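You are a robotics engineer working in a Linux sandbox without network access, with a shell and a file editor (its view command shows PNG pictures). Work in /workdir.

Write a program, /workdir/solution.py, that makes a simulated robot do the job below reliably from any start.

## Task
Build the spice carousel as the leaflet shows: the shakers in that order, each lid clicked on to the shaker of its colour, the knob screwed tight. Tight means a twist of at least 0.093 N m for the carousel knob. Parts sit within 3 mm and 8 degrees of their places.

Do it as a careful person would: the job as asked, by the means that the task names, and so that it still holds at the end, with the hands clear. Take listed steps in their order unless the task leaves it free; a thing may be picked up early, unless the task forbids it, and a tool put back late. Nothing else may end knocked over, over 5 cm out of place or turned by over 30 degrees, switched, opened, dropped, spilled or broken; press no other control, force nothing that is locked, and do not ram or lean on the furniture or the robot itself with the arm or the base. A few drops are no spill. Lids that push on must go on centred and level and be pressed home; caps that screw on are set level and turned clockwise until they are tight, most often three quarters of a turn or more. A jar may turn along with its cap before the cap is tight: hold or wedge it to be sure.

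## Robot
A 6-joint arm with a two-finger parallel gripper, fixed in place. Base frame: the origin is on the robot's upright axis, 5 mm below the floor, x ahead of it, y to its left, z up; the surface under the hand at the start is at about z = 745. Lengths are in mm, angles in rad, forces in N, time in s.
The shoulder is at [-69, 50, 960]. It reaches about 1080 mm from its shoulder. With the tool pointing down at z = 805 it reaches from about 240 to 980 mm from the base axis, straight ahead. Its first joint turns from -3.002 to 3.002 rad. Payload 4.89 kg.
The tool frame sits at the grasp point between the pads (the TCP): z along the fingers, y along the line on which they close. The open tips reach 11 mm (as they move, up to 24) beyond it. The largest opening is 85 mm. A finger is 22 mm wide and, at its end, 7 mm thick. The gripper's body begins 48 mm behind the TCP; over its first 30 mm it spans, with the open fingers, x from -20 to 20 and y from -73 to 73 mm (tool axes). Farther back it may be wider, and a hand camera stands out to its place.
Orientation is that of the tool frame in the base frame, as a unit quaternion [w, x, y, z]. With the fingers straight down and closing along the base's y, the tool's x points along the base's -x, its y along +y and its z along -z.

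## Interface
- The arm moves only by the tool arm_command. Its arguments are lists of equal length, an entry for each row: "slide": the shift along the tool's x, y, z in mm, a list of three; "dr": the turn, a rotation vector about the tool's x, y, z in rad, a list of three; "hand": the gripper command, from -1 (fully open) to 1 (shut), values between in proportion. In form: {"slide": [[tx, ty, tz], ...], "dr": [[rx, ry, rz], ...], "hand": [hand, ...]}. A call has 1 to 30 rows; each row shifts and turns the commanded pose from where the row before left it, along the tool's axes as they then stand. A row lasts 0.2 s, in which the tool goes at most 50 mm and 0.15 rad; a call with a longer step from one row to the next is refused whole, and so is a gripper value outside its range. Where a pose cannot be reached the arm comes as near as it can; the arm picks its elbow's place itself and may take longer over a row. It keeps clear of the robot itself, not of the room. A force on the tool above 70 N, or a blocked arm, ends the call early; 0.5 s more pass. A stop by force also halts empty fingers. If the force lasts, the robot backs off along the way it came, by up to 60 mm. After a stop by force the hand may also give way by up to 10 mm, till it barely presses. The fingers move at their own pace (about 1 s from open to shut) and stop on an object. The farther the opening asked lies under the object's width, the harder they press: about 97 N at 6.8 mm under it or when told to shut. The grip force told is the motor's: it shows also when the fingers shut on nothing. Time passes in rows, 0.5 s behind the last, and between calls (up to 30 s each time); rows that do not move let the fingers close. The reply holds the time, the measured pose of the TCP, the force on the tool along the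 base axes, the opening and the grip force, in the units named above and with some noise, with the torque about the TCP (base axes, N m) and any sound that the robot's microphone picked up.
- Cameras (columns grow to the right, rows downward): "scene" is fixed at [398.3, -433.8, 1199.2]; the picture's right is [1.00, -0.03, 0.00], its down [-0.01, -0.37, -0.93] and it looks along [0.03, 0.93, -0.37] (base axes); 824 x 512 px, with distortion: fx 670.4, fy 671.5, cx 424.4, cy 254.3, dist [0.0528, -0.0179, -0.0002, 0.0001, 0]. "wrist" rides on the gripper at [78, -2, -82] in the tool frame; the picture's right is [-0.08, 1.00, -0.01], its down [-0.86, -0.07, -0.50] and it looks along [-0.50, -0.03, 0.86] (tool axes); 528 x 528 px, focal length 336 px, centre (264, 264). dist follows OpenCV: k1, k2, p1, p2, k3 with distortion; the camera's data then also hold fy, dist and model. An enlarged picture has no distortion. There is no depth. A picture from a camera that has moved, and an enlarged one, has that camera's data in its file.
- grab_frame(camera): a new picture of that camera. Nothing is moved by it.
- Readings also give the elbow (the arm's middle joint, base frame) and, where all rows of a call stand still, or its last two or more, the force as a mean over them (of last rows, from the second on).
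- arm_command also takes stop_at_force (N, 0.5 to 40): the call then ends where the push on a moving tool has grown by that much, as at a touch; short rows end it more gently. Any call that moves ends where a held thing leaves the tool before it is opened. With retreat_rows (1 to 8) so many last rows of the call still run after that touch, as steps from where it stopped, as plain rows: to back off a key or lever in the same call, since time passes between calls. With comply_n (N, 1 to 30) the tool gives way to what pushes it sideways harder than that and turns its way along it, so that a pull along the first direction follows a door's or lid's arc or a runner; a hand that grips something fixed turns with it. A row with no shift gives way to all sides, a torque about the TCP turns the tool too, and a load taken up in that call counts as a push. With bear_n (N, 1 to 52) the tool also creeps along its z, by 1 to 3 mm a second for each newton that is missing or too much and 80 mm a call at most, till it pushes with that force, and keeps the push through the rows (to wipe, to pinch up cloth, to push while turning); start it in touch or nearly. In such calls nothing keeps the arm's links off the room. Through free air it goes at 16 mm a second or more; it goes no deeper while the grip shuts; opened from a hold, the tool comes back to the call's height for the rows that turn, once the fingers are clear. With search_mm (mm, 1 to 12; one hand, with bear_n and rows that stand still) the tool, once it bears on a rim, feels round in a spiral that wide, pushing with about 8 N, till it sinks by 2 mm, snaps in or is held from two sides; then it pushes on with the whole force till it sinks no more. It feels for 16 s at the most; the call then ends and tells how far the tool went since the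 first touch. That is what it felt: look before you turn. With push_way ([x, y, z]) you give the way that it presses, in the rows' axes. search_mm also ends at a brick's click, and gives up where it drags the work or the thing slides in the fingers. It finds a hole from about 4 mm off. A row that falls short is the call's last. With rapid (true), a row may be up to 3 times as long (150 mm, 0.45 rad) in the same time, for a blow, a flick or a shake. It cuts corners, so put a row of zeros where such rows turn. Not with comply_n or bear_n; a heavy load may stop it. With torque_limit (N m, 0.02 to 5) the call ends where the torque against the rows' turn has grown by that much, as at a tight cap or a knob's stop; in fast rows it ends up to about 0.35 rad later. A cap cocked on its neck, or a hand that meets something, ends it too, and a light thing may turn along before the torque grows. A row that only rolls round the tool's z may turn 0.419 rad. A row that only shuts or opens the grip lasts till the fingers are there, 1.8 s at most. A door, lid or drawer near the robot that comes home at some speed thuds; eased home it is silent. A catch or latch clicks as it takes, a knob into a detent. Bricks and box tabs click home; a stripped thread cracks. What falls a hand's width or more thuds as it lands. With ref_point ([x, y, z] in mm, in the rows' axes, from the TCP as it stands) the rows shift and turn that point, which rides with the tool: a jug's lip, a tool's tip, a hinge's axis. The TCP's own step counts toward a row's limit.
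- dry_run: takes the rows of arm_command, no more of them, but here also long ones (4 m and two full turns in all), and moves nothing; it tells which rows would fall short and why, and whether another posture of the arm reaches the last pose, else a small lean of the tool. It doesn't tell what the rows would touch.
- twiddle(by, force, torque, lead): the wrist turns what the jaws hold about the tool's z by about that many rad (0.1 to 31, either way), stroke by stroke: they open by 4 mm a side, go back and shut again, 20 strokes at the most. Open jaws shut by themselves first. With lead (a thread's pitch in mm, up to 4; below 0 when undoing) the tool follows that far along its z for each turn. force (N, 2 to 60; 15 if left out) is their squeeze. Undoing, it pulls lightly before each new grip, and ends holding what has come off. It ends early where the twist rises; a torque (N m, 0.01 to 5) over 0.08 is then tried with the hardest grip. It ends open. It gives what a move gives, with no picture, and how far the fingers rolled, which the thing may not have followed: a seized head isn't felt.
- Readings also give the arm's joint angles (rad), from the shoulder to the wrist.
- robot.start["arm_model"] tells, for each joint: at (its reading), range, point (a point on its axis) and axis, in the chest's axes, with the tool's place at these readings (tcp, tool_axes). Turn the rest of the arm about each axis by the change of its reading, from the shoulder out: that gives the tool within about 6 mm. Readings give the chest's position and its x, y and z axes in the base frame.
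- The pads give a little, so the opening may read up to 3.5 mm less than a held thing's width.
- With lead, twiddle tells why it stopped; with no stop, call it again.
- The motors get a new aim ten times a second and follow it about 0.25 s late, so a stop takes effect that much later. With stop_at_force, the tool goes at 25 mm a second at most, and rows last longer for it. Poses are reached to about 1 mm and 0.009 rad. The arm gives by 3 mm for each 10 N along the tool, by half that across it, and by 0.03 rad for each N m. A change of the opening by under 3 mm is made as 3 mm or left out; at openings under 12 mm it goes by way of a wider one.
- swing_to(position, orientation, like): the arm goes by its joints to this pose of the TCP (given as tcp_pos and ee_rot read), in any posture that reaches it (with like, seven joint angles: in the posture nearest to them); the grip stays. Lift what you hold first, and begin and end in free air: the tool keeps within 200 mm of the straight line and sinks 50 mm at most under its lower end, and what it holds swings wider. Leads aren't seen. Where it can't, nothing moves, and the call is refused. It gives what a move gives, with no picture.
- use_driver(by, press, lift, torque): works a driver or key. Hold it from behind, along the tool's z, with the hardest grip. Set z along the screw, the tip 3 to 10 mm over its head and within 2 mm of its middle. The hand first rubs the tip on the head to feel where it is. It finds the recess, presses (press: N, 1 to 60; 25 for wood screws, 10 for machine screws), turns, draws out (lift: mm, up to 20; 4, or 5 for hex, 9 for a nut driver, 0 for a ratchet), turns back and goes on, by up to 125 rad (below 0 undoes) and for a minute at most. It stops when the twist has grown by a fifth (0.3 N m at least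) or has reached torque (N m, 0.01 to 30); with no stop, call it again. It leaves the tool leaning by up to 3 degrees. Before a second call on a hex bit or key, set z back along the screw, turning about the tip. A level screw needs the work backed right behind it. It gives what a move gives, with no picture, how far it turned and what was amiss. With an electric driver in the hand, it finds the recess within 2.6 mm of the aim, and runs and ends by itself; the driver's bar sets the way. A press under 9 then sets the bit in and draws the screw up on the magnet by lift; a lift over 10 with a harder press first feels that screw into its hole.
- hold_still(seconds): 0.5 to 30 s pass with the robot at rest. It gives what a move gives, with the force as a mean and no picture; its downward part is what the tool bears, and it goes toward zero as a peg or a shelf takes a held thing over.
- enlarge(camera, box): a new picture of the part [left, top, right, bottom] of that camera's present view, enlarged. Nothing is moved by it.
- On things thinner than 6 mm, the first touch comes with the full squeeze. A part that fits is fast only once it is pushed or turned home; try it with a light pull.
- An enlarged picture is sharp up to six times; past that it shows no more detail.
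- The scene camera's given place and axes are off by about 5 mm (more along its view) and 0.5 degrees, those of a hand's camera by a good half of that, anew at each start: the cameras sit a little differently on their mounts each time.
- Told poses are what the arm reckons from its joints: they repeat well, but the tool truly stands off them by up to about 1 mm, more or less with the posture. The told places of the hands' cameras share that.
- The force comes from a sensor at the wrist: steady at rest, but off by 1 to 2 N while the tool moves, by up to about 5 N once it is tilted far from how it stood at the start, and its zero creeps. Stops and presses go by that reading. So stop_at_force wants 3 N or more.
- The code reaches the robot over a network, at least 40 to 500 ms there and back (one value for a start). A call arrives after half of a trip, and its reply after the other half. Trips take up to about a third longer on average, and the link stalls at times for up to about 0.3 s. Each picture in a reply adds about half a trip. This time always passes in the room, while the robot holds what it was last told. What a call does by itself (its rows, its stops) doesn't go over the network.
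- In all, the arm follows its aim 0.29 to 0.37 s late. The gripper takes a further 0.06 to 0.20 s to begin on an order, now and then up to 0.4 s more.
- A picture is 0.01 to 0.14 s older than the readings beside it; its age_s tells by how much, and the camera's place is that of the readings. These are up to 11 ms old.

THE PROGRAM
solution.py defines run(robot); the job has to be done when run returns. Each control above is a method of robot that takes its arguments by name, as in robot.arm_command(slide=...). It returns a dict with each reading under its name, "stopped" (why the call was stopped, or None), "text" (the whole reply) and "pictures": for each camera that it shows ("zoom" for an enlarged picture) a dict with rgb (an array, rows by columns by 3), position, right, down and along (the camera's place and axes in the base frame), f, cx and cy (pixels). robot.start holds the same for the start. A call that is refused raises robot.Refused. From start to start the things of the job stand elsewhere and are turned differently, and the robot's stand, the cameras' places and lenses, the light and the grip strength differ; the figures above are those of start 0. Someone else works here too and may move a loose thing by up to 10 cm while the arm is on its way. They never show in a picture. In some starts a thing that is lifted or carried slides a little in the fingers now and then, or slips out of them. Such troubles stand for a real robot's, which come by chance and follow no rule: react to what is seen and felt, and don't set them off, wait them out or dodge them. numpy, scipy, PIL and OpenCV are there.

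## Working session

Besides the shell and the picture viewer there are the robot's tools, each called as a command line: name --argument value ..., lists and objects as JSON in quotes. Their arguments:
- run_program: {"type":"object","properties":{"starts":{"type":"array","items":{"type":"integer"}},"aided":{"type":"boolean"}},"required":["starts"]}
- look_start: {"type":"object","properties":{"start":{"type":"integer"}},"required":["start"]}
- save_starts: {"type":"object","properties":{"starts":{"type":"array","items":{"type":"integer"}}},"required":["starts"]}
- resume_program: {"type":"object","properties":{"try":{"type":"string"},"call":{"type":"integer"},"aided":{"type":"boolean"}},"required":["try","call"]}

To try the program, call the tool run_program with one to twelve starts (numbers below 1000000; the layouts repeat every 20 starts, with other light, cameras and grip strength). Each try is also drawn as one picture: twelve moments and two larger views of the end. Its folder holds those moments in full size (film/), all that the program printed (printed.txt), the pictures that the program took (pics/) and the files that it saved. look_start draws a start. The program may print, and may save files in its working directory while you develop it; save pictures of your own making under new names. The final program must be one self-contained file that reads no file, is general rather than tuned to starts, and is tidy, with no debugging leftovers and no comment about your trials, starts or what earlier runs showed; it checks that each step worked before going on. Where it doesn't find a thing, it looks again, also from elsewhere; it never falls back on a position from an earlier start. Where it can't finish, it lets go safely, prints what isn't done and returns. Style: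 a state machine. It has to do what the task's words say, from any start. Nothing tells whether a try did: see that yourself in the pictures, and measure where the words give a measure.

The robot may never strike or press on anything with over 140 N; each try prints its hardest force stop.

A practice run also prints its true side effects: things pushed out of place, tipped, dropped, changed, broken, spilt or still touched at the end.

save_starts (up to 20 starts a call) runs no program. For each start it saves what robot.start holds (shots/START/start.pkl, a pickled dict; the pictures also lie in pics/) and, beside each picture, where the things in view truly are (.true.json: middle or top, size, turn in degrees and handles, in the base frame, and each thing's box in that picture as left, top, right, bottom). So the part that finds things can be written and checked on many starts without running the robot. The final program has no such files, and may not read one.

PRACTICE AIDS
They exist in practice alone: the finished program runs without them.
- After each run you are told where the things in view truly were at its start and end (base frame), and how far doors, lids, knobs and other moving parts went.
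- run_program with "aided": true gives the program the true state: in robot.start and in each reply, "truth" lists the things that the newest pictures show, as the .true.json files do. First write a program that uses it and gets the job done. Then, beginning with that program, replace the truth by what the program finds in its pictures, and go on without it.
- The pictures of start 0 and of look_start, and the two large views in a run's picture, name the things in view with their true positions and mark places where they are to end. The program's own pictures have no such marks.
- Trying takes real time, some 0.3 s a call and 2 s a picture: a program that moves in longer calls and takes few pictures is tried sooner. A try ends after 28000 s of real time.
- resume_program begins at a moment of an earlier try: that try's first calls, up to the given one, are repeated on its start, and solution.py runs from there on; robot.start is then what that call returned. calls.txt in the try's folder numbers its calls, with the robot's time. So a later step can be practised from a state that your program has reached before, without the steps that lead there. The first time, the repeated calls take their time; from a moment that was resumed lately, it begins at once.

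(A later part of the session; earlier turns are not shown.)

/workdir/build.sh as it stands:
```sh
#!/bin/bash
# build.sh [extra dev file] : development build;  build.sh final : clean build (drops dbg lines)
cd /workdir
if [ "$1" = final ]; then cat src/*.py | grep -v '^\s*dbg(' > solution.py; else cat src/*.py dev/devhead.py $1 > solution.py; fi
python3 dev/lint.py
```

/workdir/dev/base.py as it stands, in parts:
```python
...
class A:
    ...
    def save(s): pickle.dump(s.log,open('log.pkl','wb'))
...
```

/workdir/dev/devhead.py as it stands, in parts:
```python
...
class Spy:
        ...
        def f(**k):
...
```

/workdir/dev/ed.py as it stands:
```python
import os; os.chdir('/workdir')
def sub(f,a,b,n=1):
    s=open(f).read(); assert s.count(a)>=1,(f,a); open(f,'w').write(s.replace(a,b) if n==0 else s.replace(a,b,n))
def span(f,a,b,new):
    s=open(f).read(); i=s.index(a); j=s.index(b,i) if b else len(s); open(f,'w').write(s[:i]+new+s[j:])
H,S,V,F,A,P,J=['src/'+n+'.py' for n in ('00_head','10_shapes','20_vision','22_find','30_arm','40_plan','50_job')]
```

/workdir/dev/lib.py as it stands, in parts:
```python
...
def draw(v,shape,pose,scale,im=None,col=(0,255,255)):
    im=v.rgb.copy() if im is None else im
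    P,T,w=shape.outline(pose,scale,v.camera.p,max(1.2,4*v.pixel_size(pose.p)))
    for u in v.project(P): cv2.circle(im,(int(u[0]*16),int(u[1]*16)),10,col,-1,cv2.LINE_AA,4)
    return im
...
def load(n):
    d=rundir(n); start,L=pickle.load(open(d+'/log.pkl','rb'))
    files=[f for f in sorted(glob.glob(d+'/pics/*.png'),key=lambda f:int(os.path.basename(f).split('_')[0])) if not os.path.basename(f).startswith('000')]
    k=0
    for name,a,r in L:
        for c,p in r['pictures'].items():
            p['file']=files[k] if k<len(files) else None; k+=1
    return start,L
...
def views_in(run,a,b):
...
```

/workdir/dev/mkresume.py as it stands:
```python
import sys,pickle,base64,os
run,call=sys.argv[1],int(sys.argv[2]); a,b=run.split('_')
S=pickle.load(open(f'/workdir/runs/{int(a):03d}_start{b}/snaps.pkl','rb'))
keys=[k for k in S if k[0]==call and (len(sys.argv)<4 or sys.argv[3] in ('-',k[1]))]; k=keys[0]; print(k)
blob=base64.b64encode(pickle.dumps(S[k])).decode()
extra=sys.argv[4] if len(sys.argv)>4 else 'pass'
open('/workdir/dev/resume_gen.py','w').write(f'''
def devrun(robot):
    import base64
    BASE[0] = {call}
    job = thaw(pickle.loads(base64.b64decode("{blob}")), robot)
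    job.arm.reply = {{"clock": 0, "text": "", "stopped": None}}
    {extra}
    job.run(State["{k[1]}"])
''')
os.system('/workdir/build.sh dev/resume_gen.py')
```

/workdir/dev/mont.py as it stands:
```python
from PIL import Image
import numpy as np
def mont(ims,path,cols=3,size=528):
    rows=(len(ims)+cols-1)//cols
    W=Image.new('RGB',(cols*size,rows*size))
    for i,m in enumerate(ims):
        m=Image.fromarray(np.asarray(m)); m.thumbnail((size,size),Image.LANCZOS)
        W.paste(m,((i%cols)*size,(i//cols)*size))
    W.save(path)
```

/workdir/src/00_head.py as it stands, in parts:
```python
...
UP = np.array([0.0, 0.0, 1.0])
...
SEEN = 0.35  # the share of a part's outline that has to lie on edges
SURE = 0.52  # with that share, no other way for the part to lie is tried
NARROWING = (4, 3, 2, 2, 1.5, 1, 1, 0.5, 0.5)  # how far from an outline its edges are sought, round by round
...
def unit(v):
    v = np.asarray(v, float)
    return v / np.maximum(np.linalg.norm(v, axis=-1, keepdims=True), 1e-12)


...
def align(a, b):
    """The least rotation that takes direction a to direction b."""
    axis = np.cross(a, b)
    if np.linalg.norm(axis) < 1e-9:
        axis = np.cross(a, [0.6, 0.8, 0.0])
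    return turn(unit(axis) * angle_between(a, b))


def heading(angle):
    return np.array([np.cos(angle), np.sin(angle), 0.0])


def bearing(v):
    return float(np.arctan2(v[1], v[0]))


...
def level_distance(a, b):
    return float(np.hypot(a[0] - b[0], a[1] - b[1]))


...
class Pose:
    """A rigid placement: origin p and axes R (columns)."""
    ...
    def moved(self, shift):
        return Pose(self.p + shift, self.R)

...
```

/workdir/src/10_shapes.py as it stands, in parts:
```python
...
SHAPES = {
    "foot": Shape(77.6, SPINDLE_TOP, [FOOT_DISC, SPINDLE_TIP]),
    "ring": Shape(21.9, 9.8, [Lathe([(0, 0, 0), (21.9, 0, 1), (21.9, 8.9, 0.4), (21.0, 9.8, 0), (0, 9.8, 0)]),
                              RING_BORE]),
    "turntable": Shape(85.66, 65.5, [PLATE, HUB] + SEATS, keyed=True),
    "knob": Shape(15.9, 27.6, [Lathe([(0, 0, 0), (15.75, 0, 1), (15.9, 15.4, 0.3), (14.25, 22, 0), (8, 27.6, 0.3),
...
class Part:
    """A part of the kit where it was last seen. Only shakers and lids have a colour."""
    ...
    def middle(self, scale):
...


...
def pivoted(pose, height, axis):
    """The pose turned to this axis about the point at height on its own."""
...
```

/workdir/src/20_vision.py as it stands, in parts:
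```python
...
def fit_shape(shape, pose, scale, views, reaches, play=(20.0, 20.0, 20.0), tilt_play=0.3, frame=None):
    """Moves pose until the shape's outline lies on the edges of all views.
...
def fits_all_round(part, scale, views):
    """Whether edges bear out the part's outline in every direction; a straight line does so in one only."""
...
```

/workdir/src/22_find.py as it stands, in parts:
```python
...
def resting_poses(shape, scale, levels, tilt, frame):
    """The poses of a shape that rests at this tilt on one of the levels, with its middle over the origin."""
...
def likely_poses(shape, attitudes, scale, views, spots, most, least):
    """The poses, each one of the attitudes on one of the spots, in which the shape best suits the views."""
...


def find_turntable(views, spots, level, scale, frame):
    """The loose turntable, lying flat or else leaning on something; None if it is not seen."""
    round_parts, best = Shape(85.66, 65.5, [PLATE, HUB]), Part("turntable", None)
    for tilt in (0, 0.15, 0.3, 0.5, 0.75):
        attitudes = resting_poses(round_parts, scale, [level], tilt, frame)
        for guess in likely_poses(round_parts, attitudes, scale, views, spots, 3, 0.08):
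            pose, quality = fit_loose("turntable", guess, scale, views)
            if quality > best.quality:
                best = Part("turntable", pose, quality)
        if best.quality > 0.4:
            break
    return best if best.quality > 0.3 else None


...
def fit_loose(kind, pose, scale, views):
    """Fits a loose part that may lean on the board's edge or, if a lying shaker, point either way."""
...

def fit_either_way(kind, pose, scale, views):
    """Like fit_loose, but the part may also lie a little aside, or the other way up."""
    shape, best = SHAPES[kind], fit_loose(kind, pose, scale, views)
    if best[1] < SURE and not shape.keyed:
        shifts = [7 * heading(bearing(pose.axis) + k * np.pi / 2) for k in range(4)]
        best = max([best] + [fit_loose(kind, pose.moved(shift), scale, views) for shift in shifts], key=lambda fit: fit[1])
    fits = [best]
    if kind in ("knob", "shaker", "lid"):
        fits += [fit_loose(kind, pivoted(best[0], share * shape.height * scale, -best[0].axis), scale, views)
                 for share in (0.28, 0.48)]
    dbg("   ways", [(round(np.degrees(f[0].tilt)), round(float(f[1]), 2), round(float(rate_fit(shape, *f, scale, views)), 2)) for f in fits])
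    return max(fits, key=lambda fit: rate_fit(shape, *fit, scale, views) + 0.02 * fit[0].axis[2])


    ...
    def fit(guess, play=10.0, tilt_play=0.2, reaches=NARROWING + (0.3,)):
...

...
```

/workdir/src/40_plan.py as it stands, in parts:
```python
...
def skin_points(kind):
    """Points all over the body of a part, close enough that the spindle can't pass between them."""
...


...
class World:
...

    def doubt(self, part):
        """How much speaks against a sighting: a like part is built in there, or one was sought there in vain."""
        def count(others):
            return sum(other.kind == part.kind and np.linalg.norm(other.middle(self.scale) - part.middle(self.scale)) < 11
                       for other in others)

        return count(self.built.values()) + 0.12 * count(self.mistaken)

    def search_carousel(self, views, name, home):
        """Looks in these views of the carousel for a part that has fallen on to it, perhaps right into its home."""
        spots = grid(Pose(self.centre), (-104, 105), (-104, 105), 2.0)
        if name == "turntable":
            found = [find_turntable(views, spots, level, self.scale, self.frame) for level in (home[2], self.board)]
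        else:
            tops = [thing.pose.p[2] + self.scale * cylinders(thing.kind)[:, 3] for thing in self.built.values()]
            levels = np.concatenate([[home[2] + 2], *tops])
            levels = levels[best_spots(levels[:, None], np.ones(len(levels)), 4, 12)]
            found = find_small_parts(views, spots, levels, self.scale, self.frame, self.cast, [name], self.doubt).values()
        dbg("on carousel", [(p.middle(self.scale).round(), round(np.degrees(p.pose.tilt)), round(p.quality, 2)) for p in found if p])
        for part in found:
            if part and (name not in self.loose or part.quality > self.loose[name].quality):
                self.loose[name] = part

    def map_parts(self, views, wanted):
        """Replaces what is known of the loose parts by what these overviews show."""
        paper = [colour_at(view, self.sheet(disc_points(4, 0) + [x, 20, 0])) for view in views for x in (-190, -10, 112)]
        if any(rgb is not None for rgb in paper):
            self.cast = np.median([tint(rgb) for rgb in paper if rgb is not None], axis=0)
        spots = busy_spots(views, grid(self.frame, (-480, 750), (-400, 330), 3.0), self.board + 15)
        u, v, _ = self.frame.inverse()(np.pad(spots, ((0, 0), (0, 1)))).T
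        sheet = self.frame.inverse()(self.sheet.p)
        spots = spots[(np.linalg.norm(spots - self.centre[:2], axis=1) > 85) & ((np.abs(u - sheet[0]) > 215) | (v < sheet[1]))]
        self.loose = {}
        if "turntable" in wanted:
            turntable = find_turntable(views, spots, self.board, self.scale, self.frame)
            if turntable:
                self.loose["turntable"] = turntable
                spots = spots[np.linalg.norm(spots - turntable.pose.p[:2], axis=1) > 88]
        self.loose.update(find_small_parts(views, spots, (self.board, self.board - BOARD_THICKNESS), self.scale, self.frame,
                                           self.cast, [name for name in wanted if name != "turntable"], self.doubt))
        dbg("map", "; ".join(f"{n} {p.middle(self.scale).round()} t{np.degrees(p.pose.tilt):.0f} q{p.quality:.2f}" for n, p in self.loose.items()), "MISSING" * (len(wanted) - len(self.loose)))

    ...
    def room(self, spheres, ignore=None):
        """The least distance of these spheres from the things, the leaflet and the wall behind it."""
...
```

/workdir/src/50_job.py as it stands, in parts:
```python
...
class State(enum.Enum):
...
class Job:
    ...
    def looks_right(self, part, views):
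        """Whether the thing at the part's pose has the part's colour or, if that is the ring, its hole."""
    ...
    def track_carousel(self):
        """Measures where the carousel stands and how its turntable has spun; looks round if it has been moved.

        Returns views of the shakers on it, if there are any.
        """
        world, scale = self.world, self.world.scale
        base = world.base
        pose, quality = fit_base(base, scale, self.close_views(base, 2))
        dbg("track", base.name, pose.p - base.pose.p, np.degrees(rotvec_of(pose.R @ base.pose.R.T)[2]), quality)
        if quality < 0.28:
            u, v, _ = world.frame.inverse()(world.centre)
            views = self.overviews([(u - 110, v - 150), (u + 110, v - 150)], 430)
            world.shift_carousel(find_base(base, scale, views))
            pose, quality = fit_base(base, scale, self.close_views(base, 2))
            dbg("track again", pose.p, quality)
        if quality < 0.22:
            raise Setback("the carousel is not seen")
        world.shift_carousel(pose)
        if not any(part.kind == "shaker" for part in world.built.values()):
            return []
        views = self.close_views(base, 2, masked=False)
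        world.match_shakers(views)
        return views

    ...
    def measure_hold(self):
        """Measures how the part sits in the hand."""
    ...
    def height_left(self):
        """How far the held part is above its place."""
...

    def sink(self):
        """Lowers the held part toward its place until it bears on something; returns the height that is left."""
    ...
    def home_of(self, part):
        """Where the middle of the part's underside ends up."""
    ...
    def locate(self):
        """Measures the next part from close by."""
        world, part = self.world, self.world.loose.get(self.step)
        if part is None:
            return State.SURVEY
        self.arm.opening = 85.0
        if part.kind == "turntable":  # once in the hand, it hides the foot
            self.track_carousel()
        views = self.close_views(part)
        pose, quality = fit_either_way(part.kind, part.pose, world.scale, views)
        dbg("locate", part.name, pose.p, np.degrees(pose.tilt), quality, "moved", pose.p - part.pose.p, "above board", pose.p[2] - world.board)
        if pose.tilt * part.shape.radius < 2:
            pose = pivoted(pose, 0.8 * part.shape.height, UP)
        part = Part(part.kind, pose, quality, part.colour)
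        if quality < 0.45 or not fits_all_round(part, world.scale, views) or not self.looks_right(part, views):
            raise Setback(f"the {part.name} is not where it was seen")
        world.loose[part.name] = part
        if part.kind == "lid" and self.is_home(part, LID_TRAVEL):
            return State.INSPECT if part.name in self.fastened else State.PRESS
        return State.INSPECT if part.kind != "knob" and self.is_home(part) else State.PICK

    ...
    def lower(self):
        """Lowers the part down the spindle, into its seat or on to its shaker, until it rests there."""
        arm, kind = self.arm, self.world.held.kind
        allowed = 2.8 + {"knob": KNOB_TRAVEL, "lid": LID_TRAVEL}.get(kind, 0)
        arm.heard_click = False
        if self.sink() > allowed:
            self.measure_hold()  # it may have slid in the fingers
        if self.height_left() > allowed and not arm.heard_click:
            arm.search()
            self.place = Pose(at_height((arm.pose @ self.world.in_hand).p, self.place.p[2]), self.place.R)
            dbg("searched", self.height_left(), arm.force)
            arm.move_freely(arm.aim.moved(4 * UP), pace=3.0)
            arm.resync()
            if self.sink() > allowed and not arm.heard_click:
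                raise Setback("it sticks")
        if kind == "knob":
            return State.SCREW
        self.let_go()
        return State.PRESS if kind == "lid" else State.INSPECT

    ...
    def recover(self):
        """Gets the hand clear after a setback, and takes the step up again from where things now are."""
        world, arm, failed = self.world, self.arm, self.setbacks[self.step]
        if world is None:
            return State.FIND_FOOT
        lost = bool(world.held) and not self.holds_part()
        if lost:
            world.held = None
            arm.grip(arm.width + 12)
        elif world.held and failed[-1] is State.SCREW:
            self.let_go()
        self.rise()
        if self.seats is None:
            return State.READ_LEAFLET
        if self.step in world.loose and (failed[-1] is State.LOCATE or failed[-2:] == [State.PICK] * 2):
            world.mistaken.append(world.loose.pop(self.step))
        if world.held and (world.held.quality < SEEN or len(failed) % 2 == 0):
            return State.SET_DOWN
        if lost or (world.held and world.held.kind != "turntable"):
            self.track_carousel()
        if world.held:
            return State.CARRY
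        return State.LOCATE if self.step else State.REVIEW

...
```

View /workdir/v/a.png

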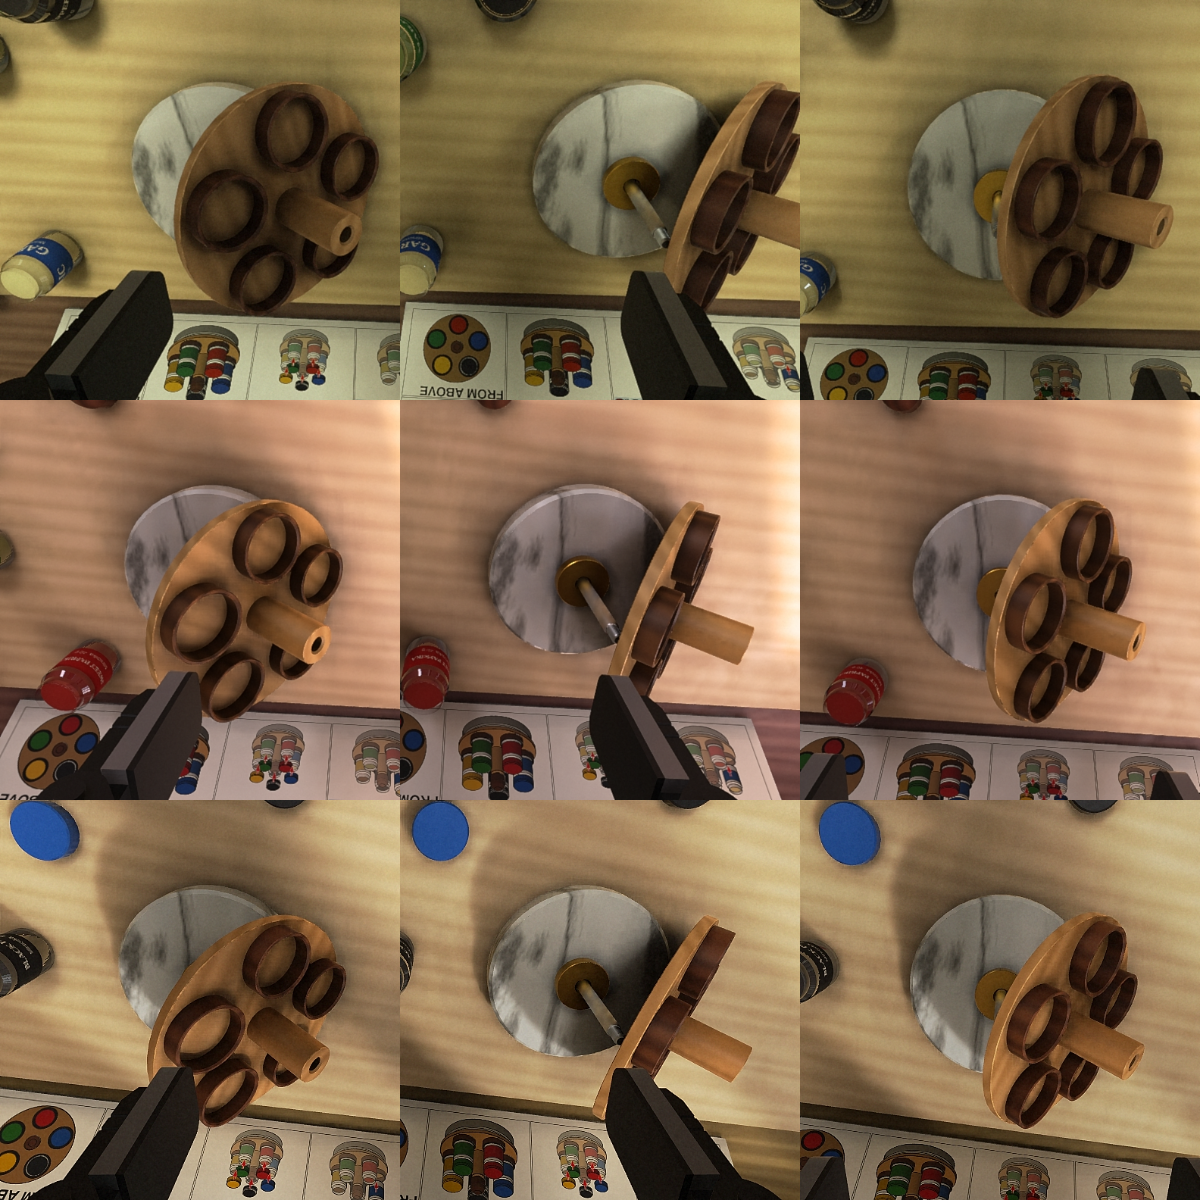

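```bash
cd /workdir && cat > /tmp/e.py <<'E'
exec(open('/workdir/dev/ed.py').read())
span(F,'    for tilt in (0, 0.15, 0.3, 0.5, 0.75):','        if best.quality > 0.4:','''    for tilt in (0, 0.15, 0.3, 0.85, 0.55, 1.0):
        attitudes = resting_poses(round_parts, scale, [level], tilt, frame)
        guesses = likely_poses(round_parts, attitudes, scale, views, spots, 8 if tilt else 3, 0.04)
        fits = [fit_shape(round_parts, guess, scale, views, reaches)
                for guess in guesses for reaches in (NARROWING, (14, 12, 10, 8, 6, 5) + NARROWING)]
        for guess, _ in sorted(fits, key=lambda fit: -fit[1])[:3]:
            pose, quality = fit_loose("turntable", guess, scale, views)
            if quality > best.quality:
                best = Part("turntable", pose, quality)
''')
span(P,'    def doubt(self, part):','    def search_carousel','''    def doubt(self, part):
        """How much speaks against a sighting: a like part is built in there or was sought there in vain, or it floats."""
        def count(others):
            return sum(other.kind == part.kind and np.linalg.norm(other.middle(self.scale) - part.middle(self.scale)) < 11
                       for other in others)

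        skin = part.pose(skin_points(part.kind) * self.scale)
        floats = min(self.room(np.pad(skin, ((0, 0), (0, 1))), part), skin[:, 2].min() - self.board - 4) > 5
        return count(self.built.values()) + 0.12 * count(self.mistaken) + 0.25 * floats

''')
E
python3 /tmp/e.py; cat > /tmp/a.py <<'E'
exec(open('/workdir/dev/lib.py').read())
for run,a,b in (('21_39',206,212),('21_22',195,201),('21_35',305,311),('21_44',339,345)):
    j,V=views_in(run,a,b); w=j.world; w.held=None; t=time.time(); w.loose.pop(j.step,None)
    w.search_carousel(V,j.step,j.home_of(Part(j.step,None))); print(time.time()-t)
p=w.loose.get('knob')
Image.fromarray(np.hstack([draw(v,p.shape,p.pose,w.scale) if p else v.rgb for v in V])).save('v/a.png')
E
python3 /tmp/a.py
```

```text
on carousel [(array([758.,  36., 861.]), 57, 0.32), (array([643.,  41., 833.]), 48, 0.43)]
136.4000322818756
on carousel [(array([628., 707., 867.]), 57, 0.3), (array([472., 700., 840.]), 53, 0.61)]
128.38030910491943
on carousel [(array([782., 112., 866.]), 57, 0.36), (array([691., 105., 837.]), 51, 0.61)]
123.1515109539032
on carousel [(array([633., -11., 798.]), 66, 0.45)]
64.2305736541748
```

View /workdir/v/a.png

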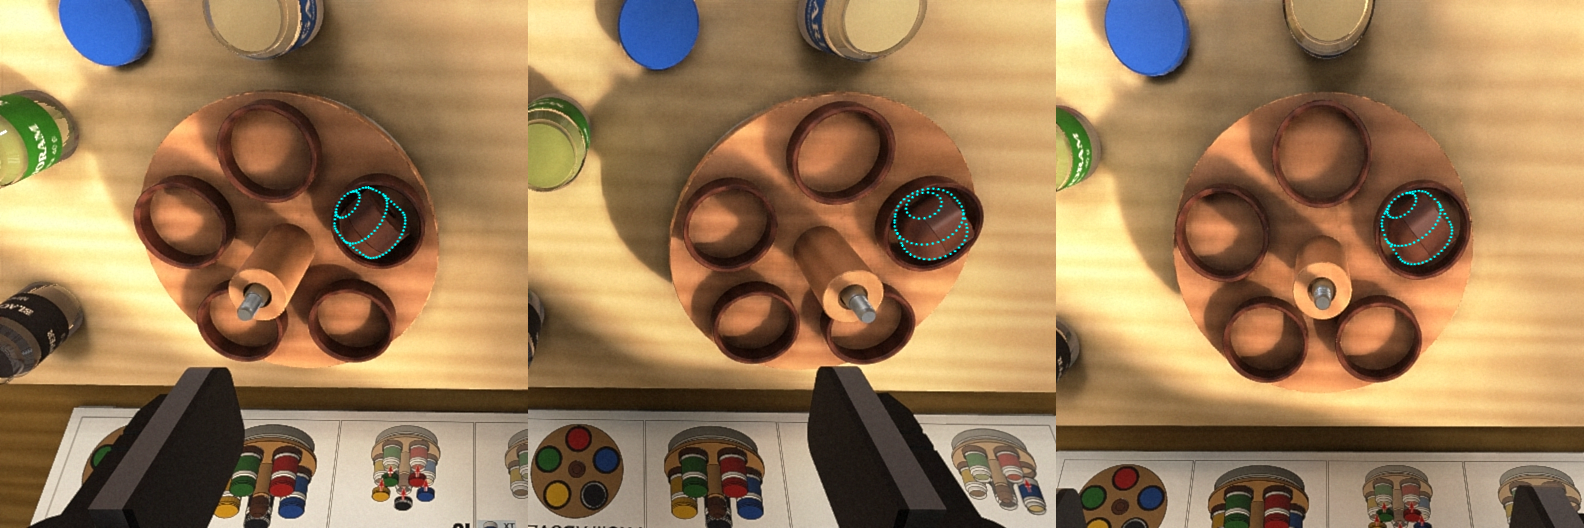

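```bash
cd /workdir && cat > /tmp/e.py <<'E'
exec(open('/workdir/dev/ed.py').read())
sub(F,'''def find_turntable(views, spots, level, scale, frame):
    """The loose turntable, lying flat or else leaning on something; None if it is not seen."""''','''def find_turntable(views, spots, levels, scale, frame):
    """The loose turntable, flat on one of the levels or else leaning from the first; None if it is not seen."""''')
sub(F,'resting_poses(round_parts, scale, [level], tilt, frame)','resting_poses(round_parts, scale, levels[:1] if tilt else levels, tilt, frame)')
sub(F,'return best if best.quality > 0.3 else None','return best if best.quality > SEEN else None')
sub(P,'found = [find_turntable(views, spots, level, self.scale, self.frame) for level in (home[2], self.board)]','found = [find_turntable(views, spots, (self.board, home[2]), self.scale, self.frame)]')
sub(P,'turntable = find_turntable(views, spots, self.board, self.scale, self.frame)','turntable = find_turntable(views, spots, [self.board], self.scale, self.frame)')
sub(J,'''        if quality < 0.28:
            u, v, _''','''        if quality < 0.28:
            if self.step == "turntable" and level_distance(world.loose.get(self.step, base).pose.p, world.centre) < 120:
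                return []  # the turntable has fallen on to the foot and hides it
            u, v, _''')
sub(J,'''        if quality < 0.45 or not fits_all_round(part, world.scale, views) or not self.looks_right(part, views):
''','''        clear = quality > (0.4 if part.shape.keyed else 0.45) and fits_all_round(part, world.scale, views)
        if not clear or not self.looks_right(part, views):
''')
sub(J,'''        if self.sink() > allowed:
            self.measure_hold()  # it may have slid in the fingers
        if self.height_left() > allowed and not arm.heard_click:
''','''        if self.sink() > allowed:
            self.measure_hold()  # it may have slid in the fingers
        if self.height_left() > allowed and arm.force[2] < 4:  # it only brushed something
            self.sink()
        if self.height_left() > allowed and not arm.heard_click:
''')
sub(J,'''        if lost or (world.held and world.held.kind != "turntable"):''','''        if lost or failed[-1] is State.INSPECT or (world.held and world.held.kind != "turntable"):''')
E
python3 /tmp/e.py; grep "STATE SURVEY" runs/021_start39/dbg.txt runs/021_start44/dbg.txt | cut -c1-90; python3 dev/mkresume.py 21_39 186 SURVEY "job.steps = job.steps[:4]"
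```

```text
runs/021_start39/dbg.txt:[19] STATE SURVEY ring 31.4 
runs/021_start39/dbg.txt:[57] STATE SURVEY ring 102.4 
runs/021_start39/dbg.txt:[105] STATE SURVEY ring 194.3 
runs/021_start39/dbg.txt:[186] STATE SURVEY turntable 351.8 
runs/021_start39/dbg.txt:[246] STATE SURVEY turntable 518.2 
runs/021_start39/dbg.txt:[306] STATE SURVEY turntable 714.7 
runs/021_start39/dbg.txt:[366] STATE SURVEY turntable 909.1 
runs/021_start39/dbg.txt:[426] STATE SURVEY turntable 1103.0 
runs/021_start39/dbg.txt:[486] STATE SURVEY turntable 1296.7 
runs/021_start39/dbg.txt:[546] STATE SURVEY turntable 1490.8 
runs/021_start39/dbg.txt:[606] STATE SURVEY turntable 1684.9 
runs/021_start39/dbg.txt:[666] STATE SURVEY turntable 1883.4 
runs/021_start44/dbg.txt:[19] STATE SURVEY ring 32.6 
runs/021_start44/dbg.txt:[56] STATE SURVEY ring 102.7 
runs/021_start44/dbg.txt:[121] STATE SURVEY ring 223.5 
runs/021_start44/dbg.txt:[200] STATE SURVEY turntable 376.2 
runs/021_start44/dbg.txt:[240] STATE SURVEY turntable 454.4 
runs/021_start44/dbg.txt:[319] STATE SURVEY knob 625.0 
runs/021_start44/dbg.txt:[351] STATE SURVEY knob 709.2 
runs/021_start44/dbg.txt:[383] STATE SURVEY knob 794.8 
runs/021_start44/dbg.txt:[415] STATE SURVEY knob 881.8 
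runs/021_start44/dbg.txt:[447] STATE SURVEY knob 980.3 
runs/021_start44/dbg.txt:[479] STATE SURVEY knob 1078.8 
runs/021_start44/dbg.txt:[511] STATE SURVEY knob 1177.8 
runs/021_start44/dbg.txt:[543] STATE SURVEY knob 1276.5 
runs/021_start44/dbg.txt:[575] STATE SURVEY knob 1374.9 
(186, 'SURVEY')
```

resume_program --try "021_start39" --call 186 --aided true

```text
start 39: the program ran to its end; ended at 838 s after 188 calls; force stops 0; side effects: none; picture: runs/022_start39/film.png
truly, at the start (base frame, mm): bearing ring middle [491.0, -37.0, 755.0], turned -10.0 degrees; spice turntable middle [647.0, 229.0, 782.0], turned -132.0 degrees; red paprika shaker middle [568.0, -298.0, 783.0], turned 68.0 degrees; green marjoram shaker middle [534.0, -217.0, 783.0], turned 151.0 degrees; yellow caraway shaker middle [749.0, -329.0, 783.0], turned 69.0 degrees; black pepper shaker middle [527.0, -125.0, 783.0], turned 164.0 degrees; blue garlic shaker middle [715.0, -220.0, 783.0], turned 26.0 degrees; red shaker lid middle [479.0, -263.0, 757.0], turned 151.0 degrees; green shaker lid middle [742.0, -380.0, 757.0], turned -70.0 degrees; yellow shaker lid middle [473.0, 241.0, 757.0], turned 55.0 degrees; black shaker lid middle [456.0, 32.0, 755.0], turned 125.0 degrees; blue shaker lid middle [505.0, -399.0, 749.0], turned 167.0 degrees; carousel knob middle [492.0, 136.0, 764.0], turned -96.0 degrees; carousel foot middle [642.0, -39.0, 809.0], turned -91.0 degrees; carousel parts board middle [622.0, -39.0, 746.0], turned -91.0 degrees
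truly, at the end (base frame, mm): spice turntable middle [641.0, -40.0, 816.0], turned 124.0 degrees; red paprika shaker middle [568.0, -298.0, 783.0], turned 68.0 degrees; green marjoram shaker middle [534.0, -217.0, 783.0], turned 151.0 degrees; yellow caraway shaker middle [749.0, -329.0, 783.0], turned 69.0 degrees; black pepper shaker middle [498.0, -136.0, 783.0], turned -178.0 degrees; blue garlic shaker middle [715.0, -220.0, 783.0], turned 26.0 degrees; red shaker lid middle [479.0, -263.0, 757.0], turned 151.0 degrees; green shaker lid middle [742.0, -380.0, 757.0], turned -70.0 degrees; yellow shaker lid middle [473.0, 241.0, 757.0], turned 55.0 degrees; black shaker lid middle [456.0, 32.0, 755.0], turned 125.0 degrees; blue shaker lid middle [505.0, -399.0, 749.0], turned 167.0 degrees; carousel knob middle [642.0, -39.0, 868.0], turned -180.0 degrees; carousel foot middle [642.0, -39.0, 809.0], turned -91.0 degrees; carousel parts board middle [622.0, -39.0, 746.0], turned -91.0 degrees
The carousel is built.
```

```bash
cd /workdir && dev/seg 022_start39 186 290 150 "held kept|stop_at_force|tint|map|ways" | head -50; python3 dev/mkresume.py 21_44 319 SURVEY "job.steps = job.steps[:4]"
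```

```text
[186] STATE SURVEY turntable 0 
[206] track foot [0.36 0.27 0.06] 0.0 0.38
[212] on carousel []
[240] track foot [ 0.02 -0.04  0.04] 0.0 0.38
[246] on carousel [(array([643.,  41., 833.]), 49, 0.38)]
[246] STATE LOCATE turntable 532.0 
[250] track foot [-0.18 -0.12  0.07] 0.0 0.36
[256] locate turntable [641.94  17.41 811.48] 47.03 0.58 moved [ 1.06  0.68 -0.07] above board 60.38
[256] STATE PICK turntable 573.8 
[256] grasp [644.15  61.65 852.73] slant 47.03 roll 1.43 44.12 True 57.7
[258] last look [-0.17 -0.36 -0.  ] 0.62
[262] hold turntable [-0.56  1.75 59.78] [ 0. -0. -1.] -> [ 0.15  0.98 59.79] [ 0.01 -0.02 -1.  ] 0.66 27.6 28.12
[262] STATE CARRY turntable 587.6 
[264] hold turntable [ 0.15  0.98 59.79] [ 0.01 -0.02 -1.  ] -> [ 0.16  0.78 59.78] [ 0.01 -0.01 -1.  ] 0.65 27.6 28.12
[268] lined up [-1.03  0.18  0.07] [-0.4 -0.1 -1.1]
[268] STATE LOWER turntable 604.1 
[269] lowered 0.45 [-0.2  0.2  1.1]
[271] STATE INSPECT turntable 612.4 
[275] inspect turntable [-0.61 -0.23  0.68] 0.42 0.55
[275] STATE LOCATE knob 616.6 
[281] locate knob [492.04 136.62 751.19] 0.85 0.64 moved [-0.47  0.04 -0.1 ] above board 0.1
[281] STATE PICK knob 626.6 
[281] grasp [491.73 136.53 776.31] slant 0.0 roll 0.06 47.05 True 83.61
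[283] last look [ 0.06 -0.15 -0.01] 0.76
[287] hold knob [ 0.72 -0.84 26.91] [ 0.    0.01 -1.  ] -> [ 0.53  0.25 26.84] [ 0.  0. -1.] 0.86 30.8 31.05
[287] STATE CARRY knob 638.6 
[289] sight turntable [ 0.42 -0.85 -0.02] -0.03 0.61

(319, 'SURVEY')
```

resume_program --try "021_start44" --call 319 --aided true

```text
start 44: the program ran to its end; ended at 1686 s after 324 calls; force stops 0; side effects: carousel tray was dropped, not set down; carousel bearing was dropped, not set down; picture: runs/023_start44/film.png
truly, at the start (base frame, mm): bearing ring middle [461.0, -115.0, 743.0], turned -20.0 degrees; spice turntable middle [639.0, 133.0, 773.0], turned -51.0 degrees; red paprika shaker middle [468.0, -323.0, 773.0], turned -145.0 degrees; green marjoram shaker middle [585.0, -184.0, 773.0], turned -131.0 degrees; yellow caraway shaker middle [548.0, -415.0, 765.0], turned 63.0 degrees; black pepper shaker middle [695.0, -255.0, 773.0], turned -157.0 degrees; blue garlic shaker middle [530.0, -45.0, 773.0], turned 114.0 degrees; red shaker lid middle [607.0, -286.0, 748.0], turned -72.0 degrees; green shaker lid middle [717.0, -358.0, 748.0], turned 51.0 degrees; yellow shaker lid middle [497.0, 161.0, 746.0], turned 110.0 degrees; black shaker lid middle [468.0, -221.0, 748.0], turned 125.0 degrees; blue shaker lid middle [526.0, -140.0, 748.0], turned 43.0 degrees; carousel knob middle [537.0, 208.0, 754.0], turned 126.0 degrees
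truly, at the end (base frame, mm): spice turntable middle [651.0, -61.0, 807.0], turned -96.0 degrees; red paprika shaker middle [468.0, -323.0, 773.0], turned -145.0 degrees; green marjoram shaker middle [576.0, -205.0, 773.0], turned -142.0 degrees; yellow caraway shaker middle [548.0, -415.0, 765.0], turned 63.0 degrees; black pepper shaker middle [695.0, -255.0, 773.0], turned -157.0 degrees; blue garlic shaker middle [530.0, -45.0, 773.0], turned 114.0 degrees; red shaker lid middle [607.0, -286.0, 748.0], turned -72.0 degrees; green shaker lid middle [717.0, -358.0, 748.0], turned 51.0 degrees; yellow shaker lid middle [497.0, 161.0, 746.0], turned 110.0 degrees; black shaker lid middle [468.0, -221.0, 748.0], turned 125.0 degrees; blue shaker lid middle [526.0, -140.0, 748.0], turned 43.0 degrees; carousel knob middle [638.0, -9.0, 798.0], turned 35.0 degrees; carousel foot middle [650.0, -60.0, 800.0], turned -96.0 degrees; carousel parts board middle [631.0, -58.0, 736.0], turned -96.0 degrees
LOCATE (knob): the knob is not where it was seen
LOCATE (knob): the knob is not where it was seen
LOCATE (knob): the knob is not where it was seen
LOCATE (knob): the knob is not where it was seen
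LOCATE (knob): the knob is not where it was seen
LOCATE (knob): the knob is not where it was seen
LOCATE (knob): the knob is not where it was seen
LOCATE (knob): the knob is not where it was seen
LOCATE (knob): the knob is not where it was seen
LOCATE (knob): the knob is not where it was seen
Not done: knob
```

```bash
cd /workdir && dev/seg 023_start44 319 420 150 "held kept|stop_at_force|tint|map|STATE" | head -50
```

```text
[339] track turntable [-0.04  0.11  0.13] 0.05 0.64
[345] on carousel [(array([637.,  -8., 791.]), 173, 0.45)]
[351]    ways [(174, 0.39, 0.39), (18, 0.36, 0.36), (11, 0.36, 0.36)]
[351] locate knob [633.54   2.   789.39] 18.31 0.36 moved [ -4.17  12.02 -14.99] above board 48.95
[351] SETBACK LOCATE knob the knob is not where it was seen
[372] track turntable [0.11 0.13 0.09] -0.02 0.63
[378] on carousel [(array([653., -83., 887.]), 176, np.float64(0.44))]
[384]    ways [(170, 0.21, 0.21), (14, 0.21, 0.21), (13, 0.25, 0.25)]
[384] locate knob [651.77 -78.35 872.15] 13.1 0.25 moved [ -0.     5.17 -28.05] above board 131.72
[384] SETBACK LOCATE knob the knob is not where it was seen
[404] track turntable [-0.08 -0.1   0.2 ] 0.01 0.62
[410] on carousel [(array([633.,  -6., 810.]), 18, np.float64(0.41))]
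[416]    ways [(19, 0.36, 0.36), (174, 0.36, 0.36), (140, 0.34, 0.34)]
[416] locate knob [630.    -2.05 798.62] 19.04 0.36 moved [-3.03 -0.59  1.14] above board 58.18
[416] SETBACK LOCATE knob the knob is not where it was seen
```

```bash
cd /workdir && cat > /tmp/e.py <<'E'
exec(open('/workdir/dev/ed.py').read())
span(F,'def fit_either_way','    fits = [best]','''def fit_any_way(kind, pose, scale, views):
    """Like fit_loose, but the part may also lie a little aside, at another tilt, or the other way up."""
    shape, best = SHAPES[kind], fit_loose(kind, pose, scale, views)
    if best[1] < SURE and not shape.keyed:
        sides = [heading(bearing(pose.axis) + k * np.pi / 4) for k in range(8)]
        axes = [UP] + [unit(side + rise * UP) for side in sides for rise in (-1, 0, 1)]
        guesses = [pose.moved(7 * side) for side in sides[::2]]
        guesses += [pivoted(around, 0.5 * shape.height * scale, axis) for around in (pose, best[0]) for axis in axes]
        best = max([best] + [fit_shape(shape, guess, scale, views, (7, 5) + NARROWING) for guess in guesses],
                   key=lambda fit: fit[1])
''')
sub(J,'fit_either_way','fit_any_way')
E
python3 /tmp/e.py; grep -E "locate|on carousel" runs/023_start44/dbg.txt | cut -c1-90; cat > /tmp/a.py <<'E'
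exec(open('/workdir/dev/lib.py').read())
rows=[]
for run,a,b in (('23_44',345,351),('23_44',410,416),('18_40',456,462)):
    j,V=views_in(run,a,b); w=j.world; t=time.time()
    p=w.loose[j.step]; p.pose,q=fit_any_way(p.kind,p.pose,w.scale,V); print(p.middle(w.scale),np.degrees(p.pose.tilt),q,fits_all_round(p,w.scale,V),time.time()-t)
    rows.append(np.hstack([cv2.resize(draw(v,p.shape,p.pose,w.scale),(400,400)) for v in V[:3]]))
Image.fromarray(np.vstack(rows)).save('v/a.png')
E
python3 /tmp/a.py
```

```text
[345] on carousel [(array([637.,  -8., 791.]), 173, 0.45)]
[351] locate knob [633.54   2.   789.39] 18.31 0.36 moved [ -4.17  12.02 -14.99] above boa
[378] on carousel [(array([653., -83., 887.]), 176, np.float64(0.44))]
[384] locate knob [651.77 -78.35 872.15] 13.1 0.25 moved [ -0.     5.17 -28.05] above boar
[410] on carousel [(array([633.,  -6., 810.]), 18, np.float64(0.41))]
[416] locate knob [630.    -2.05 798.62] 19.04 0.36 moved [-3.03 -0.59  1.14] above board 
[442] on carousel [(array([653., -61., 852.]), 2, np.float64(0.4))]
[448] locate knob [652.79 -60.71 840.6 ] 3.32 0.21 moved [-0.22  0.98  2.63] above board 1
[474] on carousel [(array([ 622., -118.,  785.]), 178, np.float64(0.38))]
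[480] locate knob [530.97 -51.05 736.64] 21.09 0.22 moved [ -5.73  -9.21 -24.56] above boa
[507] on carousel [(array([ 621., -118.,  786.]), 177, np.float64(0.36))]
[513] locate knob [ 722.53 -362.6   748.78] 160.54 0.28 moved [-3.28  1.12  5.31] above bo
[539] on carousel [(array([ 621., -118.,  785.]), 179, np.float64(0.37))]
[545] locate knob [ 621.44 -117.8   781.55] 1.93 0.25 moved [  0.26   0.06 -17.56] above b
[572] on carousel [(array([689., -33., 801.]), 87, np.float64(0.35))]
[578] locate knob [ 691.12 -251.97  757.47] 179.03 0.34 moved [-0.29 -0.85 -2.17] above bo
[604] on carousel [(array([662., -88., 864.]), 76, np.float64(0.36))]
[610] locate knob [ 468.39 -316.5   741.8 ] 13.38 0.25 moved [ -5.68  10.12 -26.97] above 
[636] on carousel [(array([657., -84., 875.]), 176, np.float64(0.42))]
[642] locate knob [652.44 -77.25 872.97] 16.48 0.2 moved [ -3.52   7.46 -15.55] above boar
   ways [(85, 0.31, 0.31), (108, 0.27, 0.27), (85, 0.3, 0.3)]
[633.45  -6.79 793.55] 85.43435381254142 0.3106020318822548 True 3.76383113861084
   ways [(138, 0.35, 0.35), (41, 0.34, 0.34), (39, 0.3, 0.3)]
[625.83  -4.55 823.3 ] 40.879953695900845 0.33523657541794566 True 3.7353527545928955
   ways [(90, 0.67, 0.67), (84, 0.33, 0.31), (90, 0.44, 0.42)]
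[511.57 240.33 775.  ] 90.12541162370458 0.6710983691586652 True 5.085466384887695
```

View /workdir/v/a.png

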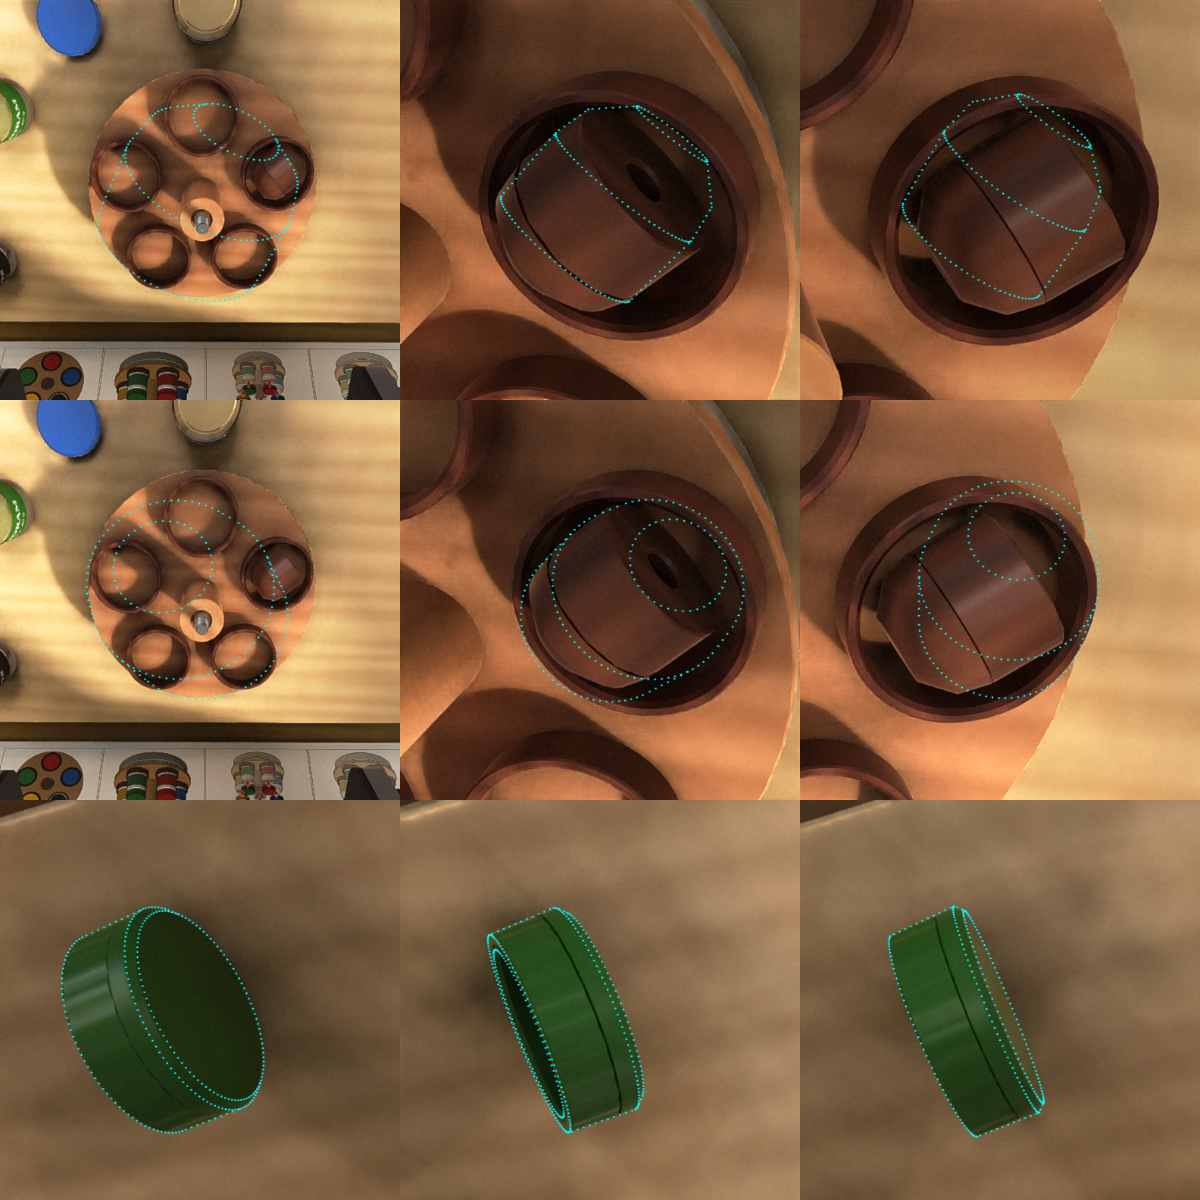

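```bash
cd /workdir && ls runs/023_start44/pics | head -4; python3 - <<'E'
exec(open('/workdir/dev/ed.py').read())
sub('dev/lib.py',"    k=0\n    for name,a,r in L:","    k=max(len(files)-sum(len(r['pictures']) for n,a,r in L),0)\n    for name,a,r in L:")
E
python3 /tmp/a.py
```

```text
356_zoom.json
356_zoom.png
358_wrist.json
358_wrist.png
   ways [(175, 0.38, 0.38), (19, 0.4, 0.4), (9, 0.35, 0.35)]
[636.31  -9.12 802.45] 18.94584480635296 0.3976730012698308 True 3.8067867755889893
   ways [(43, 0.43, 0.43), (134, 0.39, 0.39), (132, 0.36, 0.36)]
[630.9   -6.22 807.09] 42.68514462977672 0.42566140179752193 True 3.769409418106079
   ways [(90, 0.67, 0.67), (84, 0.33, 0.31), (90, 0.44, 0.42)]
[511.57 240.33 775.  ] 90.12541162370458 0.6710983691586652 True 5.167339324951172
```

View /workdir/v/a.png

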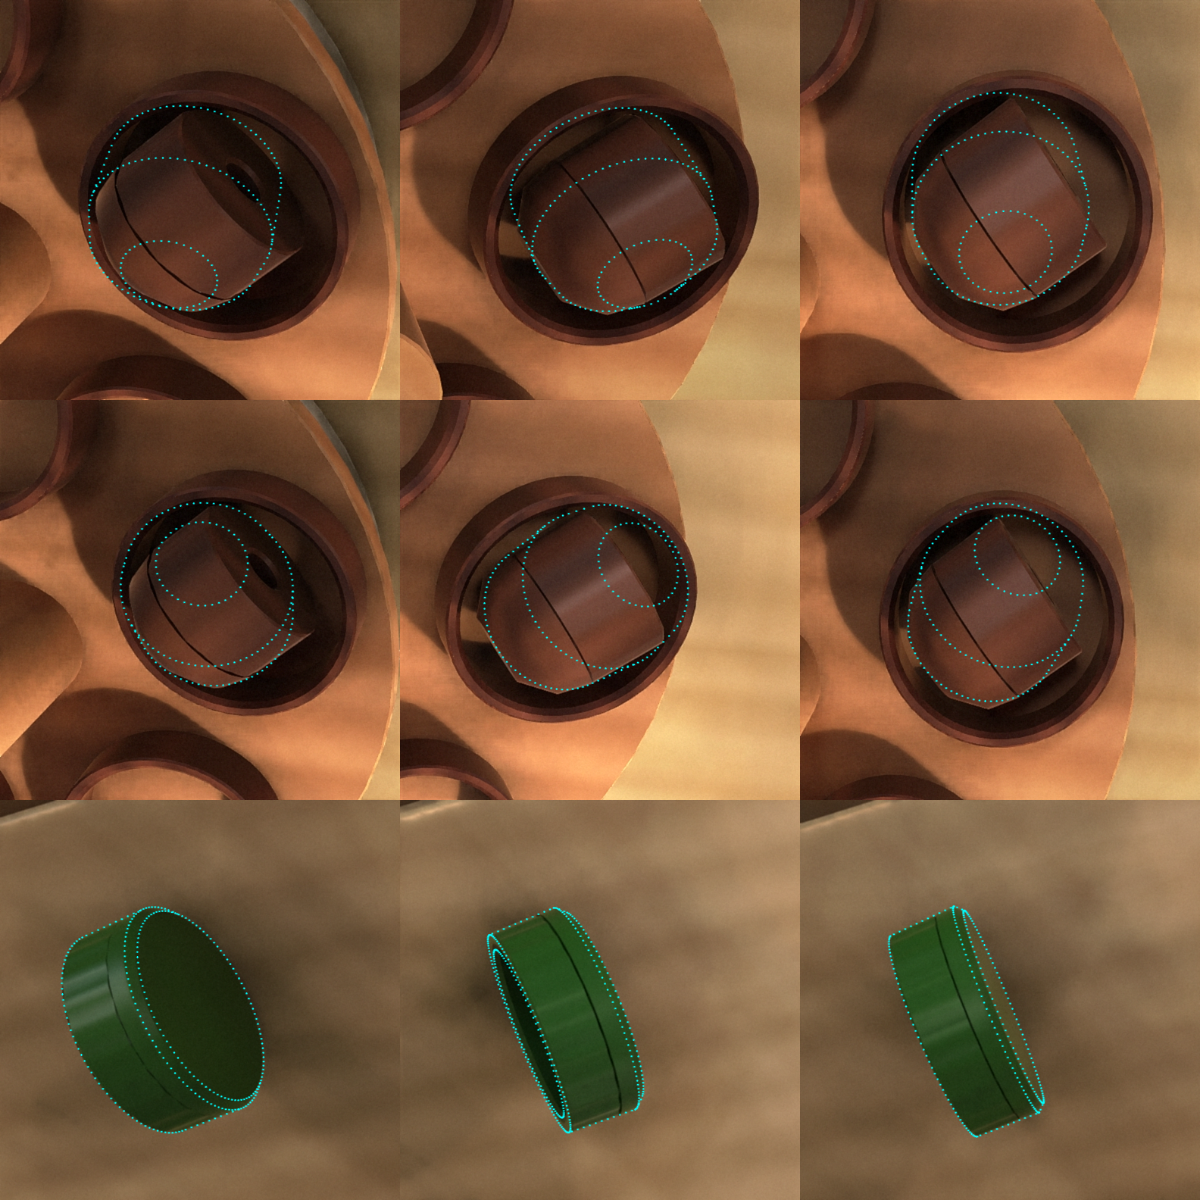

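```bash
cd /workdir && cat > /tmp/b.py <<'E'
exec(open('/workdir/dev/lib.py').read())
rng=np.random.default_rng(0)
for run,a,b in (('23_44',345,351),('23_44',410,416)):
    j,V=views_in(run,a,b); w=j.world; p=w.loose[j.step]; sh=p.shape; h=0.5*sh.height*w.scale
    r=[]
    for a_ in np.arange(24)*np.pi/12:
        ax=heading(a_); f=fit_shape(sh,Pose(np.array([638,-9,798])-h*ax,align(UP,ax)),w.scale,V,NARROWING); r.append((round(f[1],2),round(np.degrees(a_)),(f[0].p+h*f[0].axis).round(1)))
    print(sorted(r,key=lambda x:-x[0])[:4])
    for reaches in (NARROWING,(7,5)+NARROWING,(4,4,4,3,3,3)+NARROWING):
        t=time.time(); q=[]
        for k in range(200):
            g=pivoted(p.pose,h,unit(rng.normal(size=3))).moved(rng.normal(size=3)*5)
            q.append(fit_shape(sh,g,w.scale,V,reaches,tilt_play=1.0)[1])
        print(len(reaches),np.sort(q)[::-1][:10],time.time()-t)
E
python3 /tmp/b.py
```

```text
[(0.67, 300, array([638.3,  -9.6, 798.1])), (0.67, 315, array([638.3,  -9.6, 798.1])), (0.6, 285, array([638.1,  -9.6, 798.2])), (0.35, 60, array([638.2,  -9.2, 798.7]))]
9 [0.46 0.4  0.38 0.38 0.37 0.37 0.35 0.35 0.35 0.34] 10.024421691894531
11 [0.66 0.56 0.55 0.46 0.44 0.43 0.43 0.41 0.41 0.4 ] 12.03349494934082
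15 [0.67 0.66 0.57 0.5  0.45 0.43 0.43 0.42 0.41 0.41] 17.369107007980347
[(0.66, 300, array([638.4,  -9.6, 797.8])), (0.66, 315, array([638.4,  -9.6, 797.8])), (0.64, 285, array([638.4,  -9.6, 797.7])), (0.37, 225, array([636.6,  -9.4, 799. ]))]
9 [0.39 0.38 0.37 0.37 0.37 0.37 0.36 0.36 0.36 0.36] 8.443683862686157
11 [0.57 0.41 0.41 0.41 0.41 0.4  0.4  0.4  0.4  0.39] 11.406138181686401
15 [0.66 0.43 0.43 0.43 0.43 0.42 0.41 0.4  0.4  0.4 ] 15.461376190185547
```

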